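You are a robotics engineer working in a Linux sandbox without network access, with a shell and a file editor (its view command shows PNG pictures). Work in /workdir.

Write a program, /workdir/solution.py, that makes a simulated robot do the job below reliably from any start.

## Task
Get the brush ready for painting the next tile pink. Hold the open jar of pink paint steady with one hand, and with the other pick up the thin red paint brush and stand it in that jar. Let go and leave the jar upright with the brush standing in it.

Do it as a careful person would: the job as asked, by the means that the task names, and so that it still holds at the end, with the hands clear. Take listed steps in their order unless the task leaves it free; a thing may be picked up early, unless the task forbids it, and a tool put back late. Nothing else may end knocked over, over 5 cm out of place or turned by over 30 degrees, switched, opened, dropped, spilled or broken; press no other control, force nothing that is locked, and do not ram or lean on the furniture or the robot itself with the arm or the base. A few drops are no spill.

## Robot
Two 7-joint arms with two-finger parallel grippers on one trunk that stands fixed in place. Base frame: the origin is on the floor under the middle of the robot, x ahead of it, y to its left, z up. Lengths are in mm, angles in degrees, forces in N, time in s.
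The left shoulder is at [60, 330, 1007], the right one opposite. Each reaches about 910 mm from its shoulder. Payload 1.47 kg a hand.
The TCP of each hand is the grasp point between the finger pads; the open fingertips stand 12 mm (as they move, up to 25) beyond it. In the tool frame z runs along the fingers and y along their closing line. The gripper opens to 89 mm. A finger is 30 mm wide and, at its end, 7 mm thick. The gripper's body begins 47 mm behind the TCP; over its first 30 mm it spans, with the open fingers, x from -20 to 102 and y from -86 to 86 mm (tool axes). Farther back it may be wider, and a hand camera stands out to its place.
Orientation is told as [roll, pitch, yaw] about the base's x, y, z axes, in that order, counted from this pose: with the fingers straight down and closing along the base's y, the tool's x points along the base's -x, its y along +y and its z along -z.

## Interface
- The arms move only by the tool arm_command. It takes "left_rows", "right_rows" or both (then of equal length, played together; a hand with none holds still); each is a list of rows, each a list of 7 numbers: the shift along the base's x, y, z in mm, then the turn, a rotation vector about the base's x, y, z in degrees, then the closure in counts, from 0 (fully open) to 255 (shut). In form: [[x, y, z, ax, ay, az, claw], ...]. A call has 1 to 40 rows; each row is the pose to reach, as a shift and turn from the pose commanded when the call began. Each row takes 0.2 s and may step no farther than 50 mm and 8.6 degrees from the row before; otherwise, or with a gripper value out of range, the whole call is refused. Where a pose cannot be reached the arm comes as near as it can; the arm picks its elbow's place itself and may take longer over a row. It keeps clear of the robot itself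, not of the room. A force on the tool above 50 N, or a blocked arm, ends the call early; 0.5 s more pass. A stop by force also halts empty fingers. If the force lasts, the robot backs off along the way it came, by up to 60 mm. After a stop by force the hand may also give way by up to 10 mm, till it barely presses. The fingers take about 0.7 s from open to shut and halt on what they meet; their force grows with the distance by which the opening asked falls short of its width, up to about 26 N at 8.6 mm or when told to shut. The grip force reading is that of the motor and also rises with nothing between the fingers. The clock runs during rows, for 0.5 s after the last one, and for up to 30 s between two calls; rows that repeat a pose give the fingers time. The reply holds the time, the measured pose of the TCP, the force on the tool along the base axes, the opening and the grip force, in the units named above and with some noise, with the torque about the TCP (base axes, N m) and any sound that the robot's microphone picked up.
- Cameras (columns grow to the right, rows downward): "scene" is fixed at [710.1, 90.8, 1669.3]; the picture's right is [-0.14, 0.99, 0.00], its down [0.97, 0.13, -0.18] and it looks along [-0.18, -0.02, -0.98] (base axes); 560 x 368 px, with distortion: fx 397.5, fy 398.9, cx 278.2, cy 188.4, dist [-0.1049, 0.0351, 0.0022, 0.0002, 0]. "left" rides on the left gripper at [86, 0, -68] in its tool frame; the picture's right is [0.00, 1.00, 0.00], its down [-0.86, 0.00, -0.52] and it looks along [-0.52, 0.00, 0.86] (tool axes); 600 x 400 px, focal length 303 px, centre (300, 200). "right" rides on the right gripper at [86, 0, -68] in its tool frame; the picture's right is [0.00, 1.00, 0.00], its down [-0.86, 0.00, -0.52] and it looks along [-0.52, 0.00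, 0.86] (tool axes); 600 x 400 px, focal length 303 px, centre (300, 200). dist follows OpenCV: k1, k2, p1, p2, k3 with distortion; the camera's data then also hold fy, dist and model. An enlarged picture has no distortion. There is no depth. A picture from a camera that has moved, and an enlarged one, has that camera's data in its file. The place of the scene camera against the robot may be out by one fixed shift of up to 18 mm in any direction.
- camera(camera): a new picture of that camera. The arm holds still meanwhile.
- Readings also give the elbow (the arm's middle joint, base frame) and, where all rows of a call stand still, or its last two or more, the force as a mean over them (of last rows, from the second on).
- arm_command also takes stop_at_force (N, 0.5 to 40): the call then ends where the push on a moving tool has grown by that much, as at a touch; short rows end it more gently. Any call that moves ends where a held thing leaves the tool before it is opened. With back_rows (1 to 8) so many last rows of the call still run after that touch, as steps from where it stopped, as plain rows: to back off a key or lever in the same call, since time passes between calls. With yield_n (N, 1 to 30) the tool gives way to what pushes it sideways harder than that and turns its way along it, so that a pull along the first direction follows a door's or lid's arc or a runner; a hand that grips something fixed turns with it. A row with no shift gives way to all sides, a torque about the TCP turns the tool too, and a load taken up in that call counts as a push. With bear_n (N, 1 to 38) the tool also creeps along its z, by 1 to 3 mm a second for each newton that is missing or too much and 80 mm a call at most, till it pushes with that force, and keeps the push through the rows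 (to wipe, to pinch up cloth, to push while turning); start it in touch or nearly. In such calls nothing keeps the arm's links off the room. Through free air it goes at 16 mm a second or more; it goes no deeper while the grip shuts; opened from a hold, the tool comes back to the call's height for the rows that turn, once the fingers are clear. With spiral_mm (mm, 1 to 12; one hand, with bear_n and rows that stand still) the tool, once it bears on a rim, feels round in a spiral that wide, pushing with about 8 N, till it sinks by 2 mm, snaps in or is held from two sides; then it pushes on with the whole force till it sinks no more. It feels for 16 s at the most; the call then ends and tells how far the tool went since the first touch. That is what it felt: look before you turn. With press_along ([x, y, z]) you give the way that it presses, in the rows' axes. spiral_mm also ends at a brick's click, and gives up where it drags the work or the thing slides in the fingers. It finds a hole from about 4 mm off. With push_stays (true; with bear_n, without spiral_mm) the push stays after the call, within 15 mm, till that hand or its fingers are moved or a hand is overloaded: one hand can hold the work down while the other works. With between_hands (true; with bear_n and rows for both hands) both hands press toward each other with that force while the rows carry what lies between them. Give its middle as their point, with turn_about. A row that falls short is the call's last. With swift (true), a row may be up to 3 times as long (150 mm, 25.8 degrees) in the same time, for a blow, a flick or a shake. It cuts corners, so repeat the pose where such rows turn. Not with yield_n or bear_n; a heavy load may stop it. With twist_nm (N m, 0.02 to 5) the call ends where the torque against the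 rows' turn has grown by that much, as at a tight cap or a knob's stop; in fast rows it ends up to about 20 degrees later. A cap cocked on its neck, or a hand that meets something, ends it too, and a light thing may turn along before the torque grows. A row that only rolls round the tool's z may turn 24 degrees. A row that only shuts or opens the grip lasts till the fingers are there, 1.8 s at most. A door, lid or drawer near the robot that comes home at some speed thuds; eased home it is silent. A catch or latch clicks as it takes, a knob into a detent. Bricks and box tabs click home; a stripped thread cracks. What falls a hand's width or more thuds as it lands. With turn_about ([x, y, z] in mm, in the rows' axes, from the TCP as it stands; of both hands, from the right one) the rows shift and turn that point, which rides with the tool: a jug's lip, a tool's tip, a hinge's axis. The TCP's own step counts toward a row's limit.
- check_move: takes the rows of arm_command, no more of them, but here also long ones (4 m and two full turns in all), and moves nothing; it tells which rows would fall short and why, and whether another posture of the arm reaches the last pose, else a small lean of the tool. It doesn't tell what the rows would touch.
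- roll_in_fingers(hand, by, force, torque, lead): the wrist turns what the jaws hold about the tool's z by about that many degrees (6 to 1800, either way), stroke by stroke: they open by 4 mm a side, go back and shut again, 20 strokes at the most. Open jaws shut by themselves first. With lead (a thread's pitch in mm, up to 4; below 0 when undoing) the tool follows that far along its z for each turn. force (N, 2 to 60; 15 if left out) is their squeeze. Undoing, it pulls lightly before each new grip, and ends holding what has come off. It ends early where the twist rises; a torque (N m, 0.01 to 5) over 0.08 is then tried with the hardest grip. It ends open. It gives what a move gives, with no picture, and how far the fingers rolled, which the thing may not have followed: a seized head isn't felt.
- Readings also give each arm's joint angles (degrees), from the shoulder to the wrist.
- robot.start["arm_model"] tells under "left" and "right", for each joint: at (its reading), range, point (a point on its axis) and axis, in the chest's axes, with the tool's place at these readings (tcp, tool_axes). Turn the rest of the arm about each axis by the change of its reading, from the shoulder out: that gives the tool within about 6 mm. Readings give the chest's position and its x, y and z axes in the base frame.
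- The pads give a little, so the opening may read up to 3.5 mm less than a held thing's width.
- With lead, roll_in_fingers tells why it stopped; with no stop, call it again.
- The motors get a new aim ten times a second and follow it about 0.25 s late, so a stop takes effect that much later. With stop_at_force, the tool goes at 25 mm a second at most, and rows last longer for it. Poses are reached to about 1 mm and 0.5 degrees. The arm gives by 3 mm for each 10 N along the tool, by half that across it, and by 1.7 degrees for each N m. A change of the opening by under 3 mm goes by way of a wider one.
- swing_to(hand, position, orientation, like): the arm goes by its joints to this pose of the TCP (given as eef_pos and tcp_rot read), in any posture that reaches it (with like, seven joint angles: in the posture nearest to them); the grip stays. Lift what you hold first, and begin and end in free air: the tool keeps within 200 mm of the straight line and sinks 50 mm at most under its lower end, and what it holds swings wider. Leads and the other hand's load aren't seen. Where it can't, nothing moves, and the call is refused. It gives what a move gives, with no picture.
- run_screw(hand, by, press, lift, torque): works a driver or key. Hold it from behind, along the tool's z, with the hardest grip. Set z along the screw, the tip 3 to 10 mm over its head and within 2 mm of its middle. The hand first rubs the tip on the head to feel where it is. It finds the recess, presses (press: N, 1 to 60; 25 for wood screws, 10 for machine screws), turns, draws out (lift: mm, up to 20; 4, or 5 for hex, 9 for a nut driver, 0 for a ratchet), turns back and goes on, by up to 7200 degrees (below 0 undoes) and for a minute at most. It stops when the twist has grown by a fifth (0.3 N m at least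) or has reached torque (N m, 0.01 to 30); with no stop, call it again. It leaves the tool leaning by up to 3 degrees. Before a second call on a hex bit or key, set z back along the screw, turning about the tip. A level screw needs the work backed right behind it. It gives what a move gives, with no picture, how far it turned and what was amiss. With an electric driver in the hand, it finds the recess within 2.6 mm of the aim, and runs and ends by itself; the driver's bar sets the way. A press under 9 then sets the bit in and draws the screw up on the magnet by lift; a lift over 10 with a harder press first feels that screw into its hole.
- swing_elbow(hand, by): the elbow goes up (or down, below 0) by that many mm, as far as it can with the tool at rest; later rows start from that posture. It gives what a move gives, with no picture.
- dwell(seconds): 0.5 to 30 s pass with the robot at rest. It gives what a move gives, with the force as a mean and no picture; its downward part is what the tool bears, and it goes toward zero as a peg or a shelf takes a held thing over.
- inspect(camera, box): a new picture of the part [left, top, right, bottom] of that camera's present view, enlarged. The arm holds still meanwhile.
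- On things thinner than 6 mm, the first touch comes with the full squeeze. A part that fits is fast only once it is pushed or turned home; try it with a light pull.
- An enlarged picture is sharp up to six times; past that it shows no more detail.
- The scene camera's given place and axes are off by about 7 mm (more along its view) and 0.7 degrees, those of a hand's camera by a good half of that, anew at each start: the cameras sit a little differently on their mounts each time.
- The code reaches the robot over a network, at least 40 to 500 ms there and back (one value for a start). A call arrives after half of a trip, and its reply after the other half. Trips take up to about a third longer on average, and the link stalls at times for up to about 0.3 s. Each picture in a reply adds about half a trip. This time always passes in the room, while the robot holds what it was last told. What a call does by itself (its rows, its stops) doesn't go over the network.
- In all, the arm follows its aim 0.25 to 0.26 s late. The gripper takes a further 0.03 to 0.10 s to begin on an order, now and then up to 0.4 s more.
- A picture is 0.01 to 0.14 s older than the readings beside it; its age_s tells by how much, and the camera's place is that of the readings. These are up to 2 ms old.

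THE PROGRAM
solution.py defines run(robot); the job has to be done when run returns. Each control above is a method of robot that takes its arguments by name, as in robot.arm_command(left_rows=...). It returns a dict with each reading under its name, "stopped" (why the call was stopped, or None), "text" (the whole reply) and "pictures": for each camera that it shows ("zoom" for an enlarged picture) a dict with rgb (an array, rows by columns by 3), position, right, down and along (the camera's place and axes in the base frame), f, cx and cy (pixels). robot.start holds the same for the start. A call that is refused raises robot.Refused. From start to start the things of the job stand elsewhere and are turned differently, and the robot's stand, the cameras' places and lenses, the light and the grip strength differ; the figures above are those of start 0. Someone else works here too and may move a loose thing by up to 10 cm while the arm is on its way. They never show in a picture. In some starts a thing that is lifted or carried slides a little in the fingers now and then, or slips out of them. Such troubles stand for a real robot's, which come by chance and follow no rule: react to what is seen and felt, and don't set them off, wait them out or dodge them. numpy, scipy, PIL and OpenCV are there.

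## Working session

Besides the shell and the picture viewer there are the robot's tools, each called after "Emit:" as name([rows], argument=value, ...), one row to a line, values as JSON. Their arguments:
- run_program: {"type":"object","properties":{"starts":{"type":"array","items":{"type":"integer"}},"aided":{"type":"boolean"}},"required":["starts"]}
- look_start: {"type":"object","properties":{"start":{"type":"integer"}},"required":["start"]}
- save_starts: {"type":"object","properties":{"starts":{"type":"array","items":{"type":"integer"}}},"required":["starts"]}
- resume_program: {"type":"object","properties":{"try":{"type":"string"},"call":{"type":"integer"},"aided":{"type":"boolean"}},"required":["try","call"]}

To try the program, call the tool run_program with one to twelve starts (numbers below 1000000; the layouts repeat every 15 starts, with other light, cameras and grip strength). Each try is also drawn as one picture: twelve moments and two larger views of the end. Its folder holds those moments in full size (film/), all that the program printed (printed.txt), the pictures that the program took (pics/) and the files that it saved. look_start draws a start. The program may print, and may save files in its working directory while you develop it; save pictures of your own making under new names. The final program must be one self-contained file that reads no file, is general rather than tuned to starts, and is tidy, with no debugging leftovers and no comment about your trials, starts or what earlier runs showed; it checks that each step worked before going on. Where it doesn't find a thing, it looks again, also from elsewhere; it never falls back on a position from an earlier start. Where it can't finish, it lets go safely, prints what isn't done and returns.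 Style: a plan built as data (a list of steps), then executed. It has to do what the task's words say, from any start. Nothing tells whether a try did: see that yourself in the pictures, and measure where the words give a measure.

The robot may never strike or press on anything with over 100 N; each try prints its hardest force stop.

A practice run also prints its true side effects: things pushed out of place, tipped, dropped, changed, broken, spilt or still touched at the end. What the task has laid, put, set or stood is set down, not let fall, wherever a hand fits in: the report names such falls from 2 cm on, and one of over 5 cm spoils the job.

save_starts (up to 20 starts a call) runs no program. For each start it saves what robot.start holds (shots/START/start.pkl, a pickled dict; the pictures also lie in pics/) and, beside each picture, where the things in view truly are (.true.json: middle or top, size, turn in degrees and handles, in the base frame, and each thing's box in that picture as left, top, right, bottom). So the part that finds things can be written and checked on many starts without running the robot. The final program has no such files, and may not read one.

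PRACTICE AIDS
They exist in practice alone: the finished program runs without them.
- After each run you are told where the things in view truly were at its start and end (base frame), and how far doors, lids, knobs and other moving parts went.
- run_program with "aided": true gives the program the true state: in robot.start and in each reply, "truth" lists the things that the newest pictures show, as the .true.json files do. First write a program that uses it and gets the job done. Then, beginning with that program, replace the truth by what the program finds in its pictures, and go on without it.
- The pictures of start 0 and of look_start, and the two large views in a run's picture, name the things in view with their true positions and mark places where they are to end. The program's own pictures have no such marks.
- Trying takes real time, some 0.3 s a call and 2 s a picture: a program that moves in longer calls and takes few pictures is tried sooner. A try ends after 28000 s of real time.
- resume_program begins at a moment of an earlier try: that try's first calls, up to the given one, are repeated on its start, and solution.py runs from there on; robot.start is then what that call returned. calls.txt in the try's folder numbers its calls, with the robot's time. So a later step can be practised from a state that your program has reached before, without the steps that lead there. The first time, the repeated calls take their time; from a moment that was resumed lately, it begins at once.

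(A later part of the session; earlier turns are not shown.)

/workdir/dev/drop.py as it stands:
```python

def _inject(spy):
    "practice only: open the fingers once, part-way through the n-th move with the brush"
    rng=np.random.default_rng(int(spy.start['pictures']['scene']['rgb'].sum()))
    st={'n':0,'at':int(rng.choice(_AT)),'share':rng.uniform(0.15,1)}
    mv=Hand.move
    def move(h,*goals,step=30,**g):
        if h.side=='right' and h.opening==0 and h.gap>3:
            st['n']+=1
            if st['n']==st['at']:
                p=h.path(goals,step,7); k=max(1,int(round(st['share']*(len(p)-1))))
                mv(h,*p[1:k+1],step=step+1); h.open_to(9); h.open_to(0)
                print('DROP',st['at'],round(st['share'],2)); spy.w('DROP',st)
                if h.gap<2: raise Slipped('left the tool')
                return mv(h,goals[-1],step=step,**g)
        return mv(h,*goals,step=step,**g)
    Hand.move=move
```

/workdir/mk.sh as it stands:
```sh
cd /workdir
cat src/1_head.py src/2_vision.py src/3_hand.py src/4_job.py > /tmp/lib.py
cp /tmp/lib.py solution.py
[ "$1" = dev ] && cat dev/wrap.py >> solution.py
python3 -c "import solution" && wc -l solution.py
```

Emit:
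run_program(starts=[79,80,83,84,85], aided=true)

```text
start 79: the program ran to its end; ended at 105 s after 65 calls; force stops 0; side effects: none; picture: runs/016_start79/film.png
truly, at the start (base frame, mm): paint jar middle [796.0, 125.0, 756.0], turned -40.0 degrees; fine paint brush middle [545.0, -126.0, 723.0], turned -43.0 degrees; sanding disc middle [540.0, -235.0, 720.0], turned -135.0 degrees; folding palette middle [592.0, -172.0, 728.0], turned -135.0 degrees; spray bottle button middle [629.0, -399.0, 861.0], slid to -0.0 (shut 0.0, open 4.0); flat paint brush middle [610.0, -273.0, 737.0], turned -70.0 degrees
truly, at the end (base frame, mm): paint jar middle [797.0, 126.0, 756.0], turned -39.0 degrees; fine paint brush middle [776.0, 108.0, 816.0], turned 134.0 degrees; paint pot cap middle [826.0, 44.0, 763.0], turned 10.0 degrees; paint pot cap middle [803.0, 18.0, 763.0], turned 19.0 degrees; paint pot middle [826.0, 44.0, 746.0], turned 10.0 degrees; paint pot middle [803.0, 18.0, 746.0], turned 19.0 degrees; bubble wrap middle [897.0, 180.0, 724.0], its own corners [[921.0, 230.0, 739.0], [857.0, 154.0, 735.0], [876.0, 131.0, 738.0], [939.0, 206.0, 735.0]], 90% lying open; paint pot cap middle [851.0, 23.0, 763.0], turned 1.0 degrees; bear dish middle [724.0, -27.0, 736.0], turned -139.0 degrees; paint pot cap middle [876.0, 1.0, 763.0], turned -8.0 degrees; panda tile middle [804.0, -38.0, 730.0], turned -137.0 degrees; paint pot middle [876.0, 1.0, 746.0], turned -8.0 degrees; piglet tile middle [759.0, -133.0, 730.0], turned -143.0 degrees; paint pot rack middle [876.0, -23.0, 733.0], turned -131.0 degrees; tissue middle [977.0, 144.0, 725.0], its own corners [[999.0, 184.0, 725.0], [935.0, 129.0, 724.0], [956.0, 105.0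, 725.0], [1020.0, 160.0, 725.0]], 100% lying open; paint pot cap middle [900.0, -21.0, 763.0], turned -17.0 degrees
truly, parts that move: spray bottle button slides from 0 (shut) to 4 (open) mm: -0 at the start, -0 to -0 on the way, -0 at the end; palette lid turns from 0 (shut) to 180 (open) degrees: 180 at the start, 180 to 180 on the way, 180 at the end
DROP 5 0.58
Could not aim the bristles into the jar: left the tool
Done: the brush stands in the upright jar and both hands are clear.

start 80: the program ran to its end; ended at 111 s after 65 calls; force stops 0; side effects: none; picture: runs/016_start80/film.png
truly, at the start (base frame, mm): paint jar middle [738.0, 78.0, 754.0], turned 169.0 degrees; fine paint brush middle [510.0, -161.0, 723.0], turned -43.0 degrees; folding palette middle [556.0, -208.0, 728.0], turned -135.0 degrees; sanding disc middle [504.0, -271.0, 720.0], turned -135.0 degrees; spray bottle button middle [594.0, -435.0, 861.0], slid to -0.0 (shut 0.0, open 4.0); flat paint brush middle [575.0, -308.0, 737.0], turned -70.0 degrees; spray head middle [594.0, -435.0, 788.0], turned -115.0 degrees; palette lid middle [630.0, -281.0, 725.0], turned to 180.0 degrees (shut 0.0, open 180.0); spray bottle middle [594.0, -435.0, 780.0], turned -115.0 degrees; round paint brush middle [682.0, -259.0, 736.0], turned 97.0 degrees; marker middle [616.0, -379.0, 729.0], turned -48.0 degrees; bear dish middle [688.0, -63.0, 736.0], turned -139.0 degrees; marker cap middle [671.0, -331.0, 730.0], turned -48.0 degrees; cutting mat middle [711.0, -194.0, 721.0], turned -135.0 degrees; piglet tile middle [723.0, -169.0, 730.0], turned -143.0 degrees
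truly, at the end (base frame, mm): paint jar middle [736.0, 76.0, 754.0], turned 169.0 degrees; fine paint brush middle [710.0, 62.0, 813.0], turned 132.0 degrees; paint pot cap middle [791.0, 9.0, 763.0], turned 10.0 degrees; paint pot cap middle [768.0, -17.0, 763.0], turned 19.0 degrees; paint pot middle [791.0, 9.0, 746.0], turned 10.0 degrees; paint pot middle [768.0, -17.0, 746.0], turned 19.0 degrees; bubble wrap middle [862.0, 145.0, 724.0], its own corners [[885.0, 194.0, 739.0], [822.0, 118.0, 735.0], [840.0, 95.0, 738.0], [903.0, 171.0, 735.0]], 90% lying open; bear dish middle [688.0, -63.0, 736.0], turned -139.0 degrees; paint pot cap middle [816.0, -13.0, 763.0], turned 1.0 degrees; panda tile middle [768.0, -73.0, 730.0], turned -137.0 degrees; paint pot cap middle [840.0, -34.0, 763.0], turned -8.0 degrees; paint pot middle [840.0, -35.0, 746.0], turned -8.0 degrees; folding palette middle [557.0, -208.0, 728.0], turned -135.0 degrees; piglet tile middle [723.0, -169.0, 730.0], turned -143.0 degrees; paint pot rack middle [841.0, -59.0, 733.0], turned -131.0 degrees; paint pot cap middle [865.0, -56.0, 763.0], turned -17.0 degrees
truly, parts that move: spray bottle button slides from 0 (shut) to 4 (open) mm: -0 at the start, -0 to -0 on the way, -0 at the end; palette lid turns from 0 (shut) to 180 (open) degrees: 180 at the start, 180 to 180 on the way, 180 at the end
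DROP 5 0.56
Could not aim the bristles into the jar: left the tool
Done: the brush stands in the upright jar and both hands are clear.

start 83: the program ran to its end; ended at 102 s after 65 calls; force stops 0; side effects: none; picture: runs/016_start83/film.png
truly, at the start (base frame, mm): paint jar middle [803.0, 121.0, 756.0], turned -19.0 degrees; fine paint brush middle [545.0, -126.0, 723.0], turned -43.0 degrees; sanding disc middle [540.0, -235.0, 720.0], turned -135.0 degrees; folding palette middle [592.0, -172.0, 728.0], turned -135.0 degrees; flat paint brush middle [610.0, -273.0, 737.0], turned -70.0 degrees; spray bottle button middle [629.0, -399.0, 861.0], slid to -0.0 (shut 0.0, open 4.0); spray head middle [629.0, -399.0, 788.0], turned -115.0 degrees; palette lid middle [665.0, -246.0, 725.0], turned to 180.0 degrees (shut 0.0, open 180.0); round paint brush middle [717.0, -223.0, 736.0], turned 97.0 degrees; spray bottle middle [629.0, -399.0, 780.0], turned -115.0 degrees; marker middle [652.0, -344.0, 729.0], turned -48.0 degrees; bear dish middle [724.0, -27.0, 736.0], turned -139.0 degrees; marker cap middle [706.0, -296.0, 730.0], turned -48.0 degrees; cutting mat middle [746.0, -159.0, 721.0], turned -135.0 degrees; piglet tile middle [759.0, -133.0, 730.0], turned -143.0 degrees; paint tube middle [690.0, -362.0, 729.0], turned -98.0 degrees
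truly, at the end (base frame, mm): paint jar middle [805.0, 123.0, 756.0], turned -20.0 degrees; fine paint brush middle [785.0, 106.0, 816.0], turned 119.0 degrees; paint pot cap middle [826.0, 44.0, 763.0], turned 10.0 degrees; paint pot cap middle [803.0, 18.0, 763.0], turned 19.0 degrees; paint pot middle [826.0, 44.0, 746.0], turned 10.0 degrees; paint pot middle [803.0, 18.0, 746.0], turned 19.0 degrees; bubble wrap middle [897.0, 180.0, 724.0], its own corners [[921.0, 230.0, 739.0], [857.0, 154.0, 735.0], [876.0, 131.0, 738.0], [939.0, 206.0, 735.0]], 90% lying open; paint pot cap middle [851.0, 23.0, 763.0], turned 1.0 degrees; bear dish middle [724.0, -27.0, 736.0], turned -139.0 degrees; paint pot cap middle [876.0, 1.0, 763.0], turned -8.0 degrees; panda tile middle [804.0, -38.0, 730.0], turned -137.0 degrees; paint pot middle [876.0, 1.0, 746.0], turned -8.0 degrees; paint pot rack middle [876.0, -23.0, 733.0], turned -131.0 degrees; tissue middle [977.0, 144.0, 725.0], its own corners [[999.0, 184.0, 725.0], [935.0, 129.0, 724.0], [956.0, 105.0, 725.0], [1020.0, 160.0, 725.0]], 100% lying open; paint pot cap middle [900.0, -21.0, 763.0], turned -17.0 degrees; piglet tile middle [759.0, -133.0, 730.0], turned -143.0 degrees
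truly, parts that move: spray bottle button slides from 0 (shut) to 4 (open) mm: -0 at the start, -0 to -0 on the way, -0 at the end; palette lid turns from 0 (shut) to 180 (open) degrees: 180 at the start, 180 to 180 on the way, 180 at the end
DROP 5 0.51
Could not aim the bristles into the jar: left the tool
Done: the brush stands in the upright jar and both hands are clear.

start 84: the program ran to its end; ended at 105 s after 65 calls; force stops 0; side effects: none; picture: runs/016_start84/film.png
truly, at the start (base frame, mm): paint jar middle [794.0, 131.0, 754.0], turned 11.0 degrees; fine paint brush middle [545.0, -126.0, 723.0], turned -43.0 degrees; sanding disc middle [540.0, -235.0, 720.0], turned -135.0 degrees; folding palette middle [592.0, -172.0, 728.0], turned -135.0 degrees; spray bottle button middle [629.0, -399.0, 861.0], slid to -0.0 (shut 0.0, open 4.0); flat paint brush middle [610.0, -273.0, 737.0], turned -70.0 degrees; spray head middle [629.0, -399.0, 788.0], turned -115.0 degrees; palette lid middle [665.0, -246.0, 725.0], turned to 180.0 degrees (shut 0.0, open 180.0); spray bottle middle [629.0, -399.0, 780.0], turned -115.0 degrees; marker middle [652.0, -344.0, 729.0], turned -48.0 degrees; round paint brush middle [717.0, -223.0, 736.0], turned 97.0 degrees; marker cap middle [706.0, -296.0, 730.0], turned -48.0 degrees; bear dish middle [724.0, -27.0, 736.0], turned -139.0 degrees; cutting mat middle [746.0, -159.0, 721.0], turned -135.0 degrees; piglet tile middle [759.0, -133.0, 730.0], turned -143.0 degrees; paint tube middle [690.0, -362.0, 729.0], turned -98.0 degrees
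truly, at the end (base frame, mm): paint jar middle [795.0, 131.0, 754.0], turned 11.0 degrees; fine paint brush middle [773.0, 111.0, 813.0], turned 127.0 degrees; paint pot cap middle [826.0, 44.0, 763.0], turned 10.0 degrees; paint pot cap middle [803.0, 18.0, 763.0], turned 19.0 degrees; paint pot middle [826.0, 44.0, 746.0], turned 10.0 degrees; bubble wrap middle [897.0, 180.0, 724.0], its own corners [[921.0, 230.0, 739.0], [857.0, 154.0, 735.0], [876.0, 131.0, 738.0], [939.0, 206.0, 735.0]], 90% lying open; paint pot middle [803.0, 18.0, 746.0], turned 19.0 degrees; paint pot cap middle [851.0, 23.0, 763.0], turned 1.0 degrees; bear dish middle [724.0, -27.0, 736.0], turned -139.0 degrees; paint pot cap middle [876.0, 1.0, 763.0], turned -8.0 degrees; panda tile middle [804.0, -38.0, 730.0], turned -137.0 degrees; paint pot middle [876.0, 1.0, 746.0], turned -8.0 degrees; piglet tile middle [759.0, -133.0, 730.0], turned -143.0 degrees; paint pot rack middle [876.0, -23.0, 733.0], turned -131.0 degrees; tissue middle [977.0, 144.0, 725.0], its own corners [[999.0, 184.0, 725.0], [935.0, 129.0, 724.0], [956.0, 105.0, 725.0], [1020.0, 160.0, 725.0]], 100% lying open; paint pot cap middle [900.0, -21.0, 763.0], turned -17.0 degrees
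truly, parts that move: spray bottle button slides from 0 (shut) to 4 (open) mm: -0 at the start, -0 to -0 on the way, -0 at the end; palette lid turns from 0 (shut) to 180 (open) degrees: 180 at the start, 180 to 180 on the way, 180 at the end
DROP 5 0.2
Could not aim the bristles into the jar: left the tool
Done: the brush stands in the upright jar and both hands are clear.

start 85: the program ran to its end; ended at 95 s after 65 calls; force stops 0; side effects: none; picture: runs/016_start85/film.png
truly, at the start (base frame, mm): paint jar middle [775.0, 119.0, 754.0], turned -45.0 degrees; fine paint brush middle [581.0, -90.0, 723.0], turned -43.0 degrees; sanding disc middle [575.0, -200.0, 720.0], turned -135.0 degrees; spray bottle button middle [665.0, -364.0, 861.0], slid to -0.0 (shut 0.0, open 4.0); folding palette middle [627.0, -137.0, 728.0], turned -135.0 degrees; spray head middle [665.0, -364.0, 788.0], turned -115.0 degrees; flat paint brush middle [646.0, -238.0, 737.0], turned -70.0 degrees; spray bottle middle [665.0, -364.0, 780.0], turned -115.0 degrees; palette lid middle [700.0, -210.0, 725.0], turned to 180.0 degrees (shut 0.0, open 180.0); marker middle [687.0, -308.0, 729.0], turned -48.0 degrees
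truly, at the end (base frame, mm): paint jar middle [775.0, 120.0, 754.0], turned -44.0 degrees; fine paint brush middle [754.0, 100.0, 814.0], turned 133.0 degrees; paint pot cap middle [838.0, 53.0, 763.0], turned 19.0 degrees; paint pot cap middle [862.0, 80.0, 763.0], turned 10.0 degrees; bear dish middle [759.0, 8.0, 736.0], turned -139.0 degrees; paint pot middle [838.0, 53.0, 746.0], turned 19.0 degrees; paint pot middle [862.0, 80.0, 746.0], turned 10.0 degrees; paint pot cap middle [886.0, 58.0, 763.0], turned 1.0 degrees; paint pot middle [886.0, 58.0, 746.0], turned 1.0 degrees; panda tile middle [839.0, -2.0, 730.0], turned -137.0 degrees; bubble wrap middle [933.0, 215.0, 724.0], its own corners [[956.0, 265.0, 739.0], [893.0, 189.0, 735.0], [911.0, 166.0, 738.0], [974.0, 241.0, 735.0]], 90% lying open; folding palette middle [627.0, -137.0, 728.0], turned -135.0 degrees; paint pot cap middle [911.0, 36.0, 763.0], turned -8.0 degrees; paint pot middle [911.0, 36.0, 746.0], turned -8.0 degrees; piglet tile middle [794.0, -98.0, 730.0], turned -143.0 degrees; paint pot rack middle [912.0, 12.0, 733.0], turned -131.0 degrees
truly, parts that move: spray bottle button slides from 0 (shut) to 4 (open) mm: -0 at the start, -0 to -0 on the way, -0 at the end; palette lid turns from 0 (shut) to 180 (open) degrees: 180 at the start, 180 to 180 on the way, 180 at the end
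DROP 5 0.27
Could not aim the bristles into the jar: left the tool
Done: the brush stands in the upright jar and both hands are clear.
```

```bash
cd /workdir && sh mk.sh dev; cat dev/drop.py >> solution.py; echo '_AT=[2,3]' >> solution.py; python3 -c "import solution"
```

```text
1036 solution.py
```

Emit:
run_program(starts=[86,87,88], aided=true)

```text
start 86: the program ran to its end; ended at 222 s after 152 calls; force stops 0; side effects: none; picture: runs/017_start86/film.png
truly, at the start (base frame, mm): paint jar middle [789.0, 50.0, 756.0], turned -85.0 degrees; fine paint brush middle [545.0, -196.0, 723.0], turned -43.0 degrees; sanding disc middle [540.0, -306.0, 720.0], turned -135.0 degrees; folding palette middle [592.0, -243.0, 728.0], turned -135.0 degrees; spray bottle button middle [629.0, -470.0, 861.0], slid to -0.0 (shut 0.0, open 4.0); flat paint brush middle [610.0, -344.0, 737.0], turned -70.0 degrees; spray head middle [629.0, -470.0, 788.0], turned -115.0 degrees; palette lid middle [665.0, -316.0, 725.0], turned to 180.0 degrees (shut 0.0, open 180.0); spray bottle middle [629.0, -470.0, 780.0], turned -115.0 degrees; round paint brush middle [717.0, -294.0, 736.0], turned 97.0 degrees; marker middle [652.0, -414.0, 729.0], turned -48.0 degrees; marker cap middle [706.0, -366.0, 730.0], turned -48.0 degrees; bear dish middle [724.0, -98.0, 736.0], turned -139.0 degrees; cutting mat middle [746.0, -229.0, 721.0], turned -135.0 degrees; piglet tile middle [759.0, -204.0, 730.0], turned -143.0 degrees; paint tube middle [690.0, -433.0, 729.0], turned -98.0 degrees
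truly, at the end (base frame, mm): paint jar middle [788.0, 48.0, 756.0], turned -86.0 degrees; fine paint brush middle [767.0, 28.0, 815.0], turned 117.0 degrees; bear dish middle [724.0, -98.0, 736.0], turned -140.0 degrees; paint pot cap middle [803.0, -53.0, 763.0], turned 19.0 degrees; paint pot cap middle [827.0, -27.0, 763.0], turned 10.0 degrees; paint pot middle [826.0, -27.0, 746.0], turned 10.0 degrees; paint pot middle [803.0, -53.0, 746.0], turned 19.0 degrees; bubble wrap middle [897.0, 109.0, 724.0], its own corners [[921.0, 159.0, 739.0], [857.0, 83.0, 735.0], [876.0, 60.0, 738.0], [939.0, 135.0, 735.0]], 90% lying open; panda tile middle [804.0, -108.0, 730.0], turned -137.0 degrees; paint pot cap middle [851.0, -48.0, 763.0], turned 1.0 degrees; piglet tile middle [759.0, -204.0, 730.0], turned -143.0 degrees; folding palette middle [594.0, -246.0, 728.0], turned -135.0 degrees; paint pot cap middle [876.0, -70.0, 763.0], turned -8.0 degrees; cutting mat middle [747.0, -229.0, 721.0], turned -135.0 degrees; paint pot middle [876.0, -70.0, 746.0], turned -8.0 degrees; cow tile middle [854.0, -150.0, 730.0], turned -147.0 degrees
truly, parts that move: spray bottle button slides from 0 (shut) to 4 (open) mm: -0 at the start, -0 to -0 on the way, -0 at the end; palette lid turns from 0 (shut) to 180 (open) degrees: 180 at the start, 180 to 180 on the way, 180 at the end
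DROP 2 0.78
Could not carry the brush over the jar: left the tool
Done: the brush stands in the upright jar and both hands are clear.

start 87: the program ran to its end; ended at 198 s after 133 calls; force stops 0; side effects: none; picture: runs/017_start87/film.png
truly, at the start (base frame, mm): paint jar middle [731.0, 9.0, 757.0], turned 43.0 degrees; fine paint brush middle [510.0, -161.0, 723.0], turned -43.0 degrees; folding palette middle [556.0, -208.0, 728.0], turned -135.0 degrees; sanding disc middle [504.0, -271.0, 720.0], turned -135.0 degrees; spray bottle button middle [594.0, -435.0, 861.0], slid to -0.0 (shut 0.0, open 4.0); spray head middle [594.0, -435.0, 788.0], turned -115.0 degrees; flat paint brush middle [575.0, -308.0, 737.0], turned -70.0 degrees; palette lid middle [630.0, -281.0, 725.0], turned to 180.0 degrees (shut 0.0, open 180.0); bear dish middle [688.0, -63.0, 736.0], turned -139.0 degrees; spray bottle middle [594.0, -435.0, 780.0], turned -115.0 degrees; round paint brush middle [682.0, -259.0, 736.0], turned 97.0 degrees; paint pot cap middle [768.0, -17.0, 763.0], turned 19.0 degrees; marker middle [616.0, -379.0, 729.0], turned -48.0 degrees
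truly, at the end (base frame, mm): paint jar middle [731.0, 9.0, 757.0], turned 43.0 degrees; fine paint brush middle [710.0, -12.0, 815.0], turned 116.0 degrees; paint pot cap middle [768.0, -17.0, 763.0], turned 19.0 degrees; paint pot cap middle [791.0, 9.0, 763.0], turned 10.0 degrees; paint pot middle [768.0, -17.0, 746.0], turned 19.0 degrees; paint pot middle [791.0, 9.0, 746.0], turned 10.0 degrees; bear dish middle [688.0, -63.0, 736.0], turned -139.0 degrees; paint pot cap middle [816.0, -13.0, 763.0], turned 1.0 degrees; folding palette middle [559.0, -209.0, 728.0], turned -135.0 degrees; paint pot middle [816.0, -13.0, 746.0], turned 1.0 degrees; panda tile middle [768.0, -73.0, 730.0], turned -137.0 degrees; piglet tile middle [723.0, -169.0, 730.0], turned -143.0 degrees; bubble wrap middle [862.0, 145.0, 724.0], its own corners [[885.0, 194.0, 739.0], [822.0, 118.0, 735.0], [840.0, 95.0, 738.0], [903.0, 171.0, 735.0]], 90% lying open; paint pot cap middle [840.0, -34.0, 763.0], turned -8.0 degrees; cutting mat middle [711.0, -194.0, 721.0], turned -135.0 degrees; paint pot middle [840.0, -35.0, 746.0], turned -8.0 degrees
truly, parts that move: spray bottle button slides from 0 (shut) to 4 (open) mm: -0 at the start, -0 to -0 on the way, -0 at the end; palette lid turns from 0 (shut) to 180 (open) degrees: 180 at the start, 180 to 180 on the way, 180 at the end
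DROP 2 0.51
Could not carry the brush over the jar: left the tool
Done: the brush stands in the upright jar and both hands are clear.

start 88: the program ran to its end; ended at 236 s after 132 calls; force stops 0; side effects: none; picture: runs/017_start88/film.png
truly, at the start (base frame, mm): paint jar middle [750.0, 88.0, 756.0], turned 84.0 degrees; fine paint brush middle [545.0, -126.0, 723.0], turned -43.0 degrees; sanding disc middle [540.0, -235.0, 720.0], turned -135.0 degrees; spray bottle button middle [629.0, -400.0, 861.0], slid to -0.0 (shut 0.0, open 4.0); folding palette middle [592.0, -172.0, 728.0], turned -135.0 degrees; spray head middle [629.0, -400.0, 788.0], turned -115.0 degrees
truly, at the end (base frame, mm): paint jar middle [750.0, 88.0, 756.0], turned 84.0 degrees; fine paint brush middle [733.0, 66.0, 815.0], turned 148.0 degrees; bear dish middle [724.0, -28.0, 736.0], turned -140.0 degrees; paint pot cap middle [803.0, 18.0, 763.0], turned 19.0 degrees; paint pot cap middle [826.0, 44.0, 763.0], turned 10.0 degrees; paint pot middle [803.0, 18.0, 746.0], turned 19.0 degrees; paint pot middle [826.0, 44.0, 746.0], turned 10.0 degrees; folding palette middle [590.0, -173.0, 728.0], turned -135.0 degrees; paint pot cap middle [851.0, 22.0, 763.0], turned 1.0 degrees; piglet tile middle [759.0, -134.0, 730.0], turned -143.0 degrees; panda tile middle [804.0, -38.0, 730.0], turned -137.0 degrees; bubble wrap middle [897.0, 180.0, 724.0], its own corners [[921.0, 229.0, 739.0], [857.0, 153.0, 735.0], [876.0, 131.0, 738.0], [939.0, 206.0, 735.0]], 90% lying open; cutting mat middle [747.0, -159.0, 721.0], turned -135.0 degrees; paint pot cap middle [876.0, 1.0, 763.0], turned -8.0 degrees; round paint brush middle [714.0, -223.0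, 736.0], turned 98.0 degrees; sanding disc middle [540.0, -235.0, 720.0], turned -135.0 degrees
truly, parts that move: spray bottle button slides from 0 (shut) to 4 (open) mm: -0 at the start, -0 to -0 on the way, -0 at the end; palette lid turns from 0 (shut) to 180 (open) degrees: 180 at the start, 180 to 180 on the way, 180 at the end
DROP 2 0.45
Could not carry the brush over the jar: left the tool
Done: the brush stands in the upright jar and both hands are clear.
```

```bash
cd /workdir && sh mk.sh && awk 'length>100{print "long: "FNR}' solution.py; grep -nE 'truth|open\(|pickle|_inject|Spy|runs/' solution.py; python3 - <<'E'
import ast,re
src=open('solution.py').read(); t=ast.parse(src); names=set()
for n in ast.walk(t):
    if isinstance(n,(ast.FunctionDef,ast.ClassDef)): names.add(n.name)
for n in t.body:
    if isinstance(n,ast.Assign): names|={x.id for x in n.targets}
    if isinstance(n,(ast.Import,ast.ImportFrom)): names|={a.asname or a.name for a in n.names}
print('used once:',[k for k in sorted(names) if len(re.findall(r'\b'+re.escape(k)+r'\b',src))<2])
E
sed -n '/# The brush in the jar$/,$p' solution.py
```

```text
985 solution.py
used once: ['run']
    # The brush in the jar

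    def aim_brush(self):
        """Bring the tip just over the middle of the mouth, as both hands' cameras see it."""
        hand = self.brush_hand
        for _ in range(TRIES_PER_STEP):
            hand.move(self.in_jar(self.held, -HOVER), stop_at_force=TOUCH)
            self.check_grip(hand, self.jar_hand)
            if distance(self.brush.tip, self.mouth + HOVER * UP) < 8:
                return
            self.draw_brush_up()
            self.choose_stance(hand.aim, self.held)
        raise Setback("the bristles do not stay over the jar")

    def draw_brush_up(self):
        hand = self.brush_hand
        brush = hand.pose.to_base(self.held)
        too_low = max(self.mouth[2] + 20 - brush.tip[2], 0.0)
        hand.move(hand.aim.shifted(too_low / brush.axis[2] * brush.axis), step=5)

    def stand_brush(self):
        hand = self.brush_hand
        try:
            blocked = hand.move(self.in_jar(self.held, 25), stop_at_force=TOUCH)
            self.check_grip(hand, self.jar_hand)
            if blocked or distance(level(self.brush.tip), level(self.mouth)) > JAR_INNER_RADIUS:
                raise Setback("the bristles did not go into the jar")
            hand.move(self.in_jar(self.held, JAR_DEPTH + 2), step=2.5, stop_at_force=TOUCH)
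            if hand.pose.to_base(self.held).tip[2] > self.mouth[2] - JAR_DEPTH + 15:
                raise Setback("the brush met something above the jar's floor")
        except Slipped:
            raise
        except Setback:
            self.draw_brush_up()
            raise

    def release_brush(self):
        self.brush_hand.open_to(BRUSH_OPENING)
        self.held = None
        self.back_off_brush()
        self.confirm_standing()

    def back_off_brush(self):
        hand = self.brush_hand
        hand.open_to(2 * BRUSH_OPENING)
        hand.move(hand.aim.backed(130), step=10)

    def sees_brush_stand(self, view):
        """Tell from this view and the jar hand's whether the brush stands in the jar."""
        way = self.brush_hand.way_to(self.mouth, self.stance[0])
        self.brush = measure_standing_brush([view, self.jar_hand.look()], self.mouth, way)
        self.brush_stands = bool(self.brush)
        return self.brush_stands

    def confirm_standing(self):
        if not any(self.sees_brush_stand(view) for view in self.brush_hand.look_around()):
            raise Setback("the brush is not seen standing in the jar")

    def check_result(self):
        self.confirm_jar([self.jar_hand.look()], 15)
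        self.confirm_standing()

    # When a step is needed

    def brush_is_outside(self):
        return not self.brush_stands

    def brush_lies_askew(self):
        return not self.brush_stands and self.lined_up_brush() is not self.brush

    def jar_is_held(self):
        return self.holds_jar


# ---------------------------------------------------------------- the plan

class Step(NamedTuple):
    goal: str
    action: Callable
    retry_from: Callable
    needed: Callable = lambda job: True


PLAN = [
    Step("find the jar of pink paint", Job.find_jar, Job.find_jar),
    Step("hold the jar steady", Job.hold_jar, Job.find_jar),
    Step("find the thin red brush", Job.find_brush, Job.find_brush),
    Step("lay the brush in line", Job.line_up_brush, Job.find_brush, Job.brush_lies_askew),
    Step("pick up the brush", Job.pick_up_brush, Job.find_brush, Job.brush_is_outside),
    Step("carry the brush over the jar", Job.carry_brush, Job.find_brush, Job.brush_is_outside),
    Step("aim the bristles into the jar", Job.aim_brush, Job.find_brush, Job.brush_is_outside),
    Step("stand the brush in the jar", Job.stand_brush, Job.aim_brush, Job.brush_is_outside),
    Step("let go of the brush", Job.release_brush, Job.find_brush, Job.brush_is_outside),
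    Step("let go of the jar", Job.release_jar, Job.release_jar, Job.jar_is_held),
    Step("see the brush stand in the upright jar", Job.check_result, Job.check_result),
]


def give_up(job, steps_left, troubles):
    """Put the brush down, let go of the jar and tell what is not done."""
    for action in (job.free_brush_hand, job.release_jar) if job.holds_jar else ():
        for _ in range(2):
            try:
                action()
                break
            except troubles as trouble:
                print(f"While letting go: {trouble}")
    print("Not done:", "; ".join(step.goal for step in steps_left))


def run(robot):
    job, index, troubles = Job(robot), 0, (Setback, robot.Refused)
    actions, failures = [step.action for step in PLAN], Counter()
    while index < len(PLAN):
        step = PLAN[index]
        job.attempt = failures[step]
        try:
            if step.needed(job):
                step.action(job)
            index += 1
        except troubles as trouble:
            print(f"Could not {step.goal}: {trouble}")
            failed, retry_from = step, step.retry_from
            if isinstance(trouble, Slipped) and job.held:
                failed, retry_from, job.held = Slipped, Job.find_brush, None
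            failures[failed] += 1
            index = actions.index(retry_from)
            if failures[failed] == TRIES_PER_STEP:
                give_up(job, PLAN[index:], troubles)
                return
    print("Done: the brush stands in the upright jar and both hands are clear.")
```

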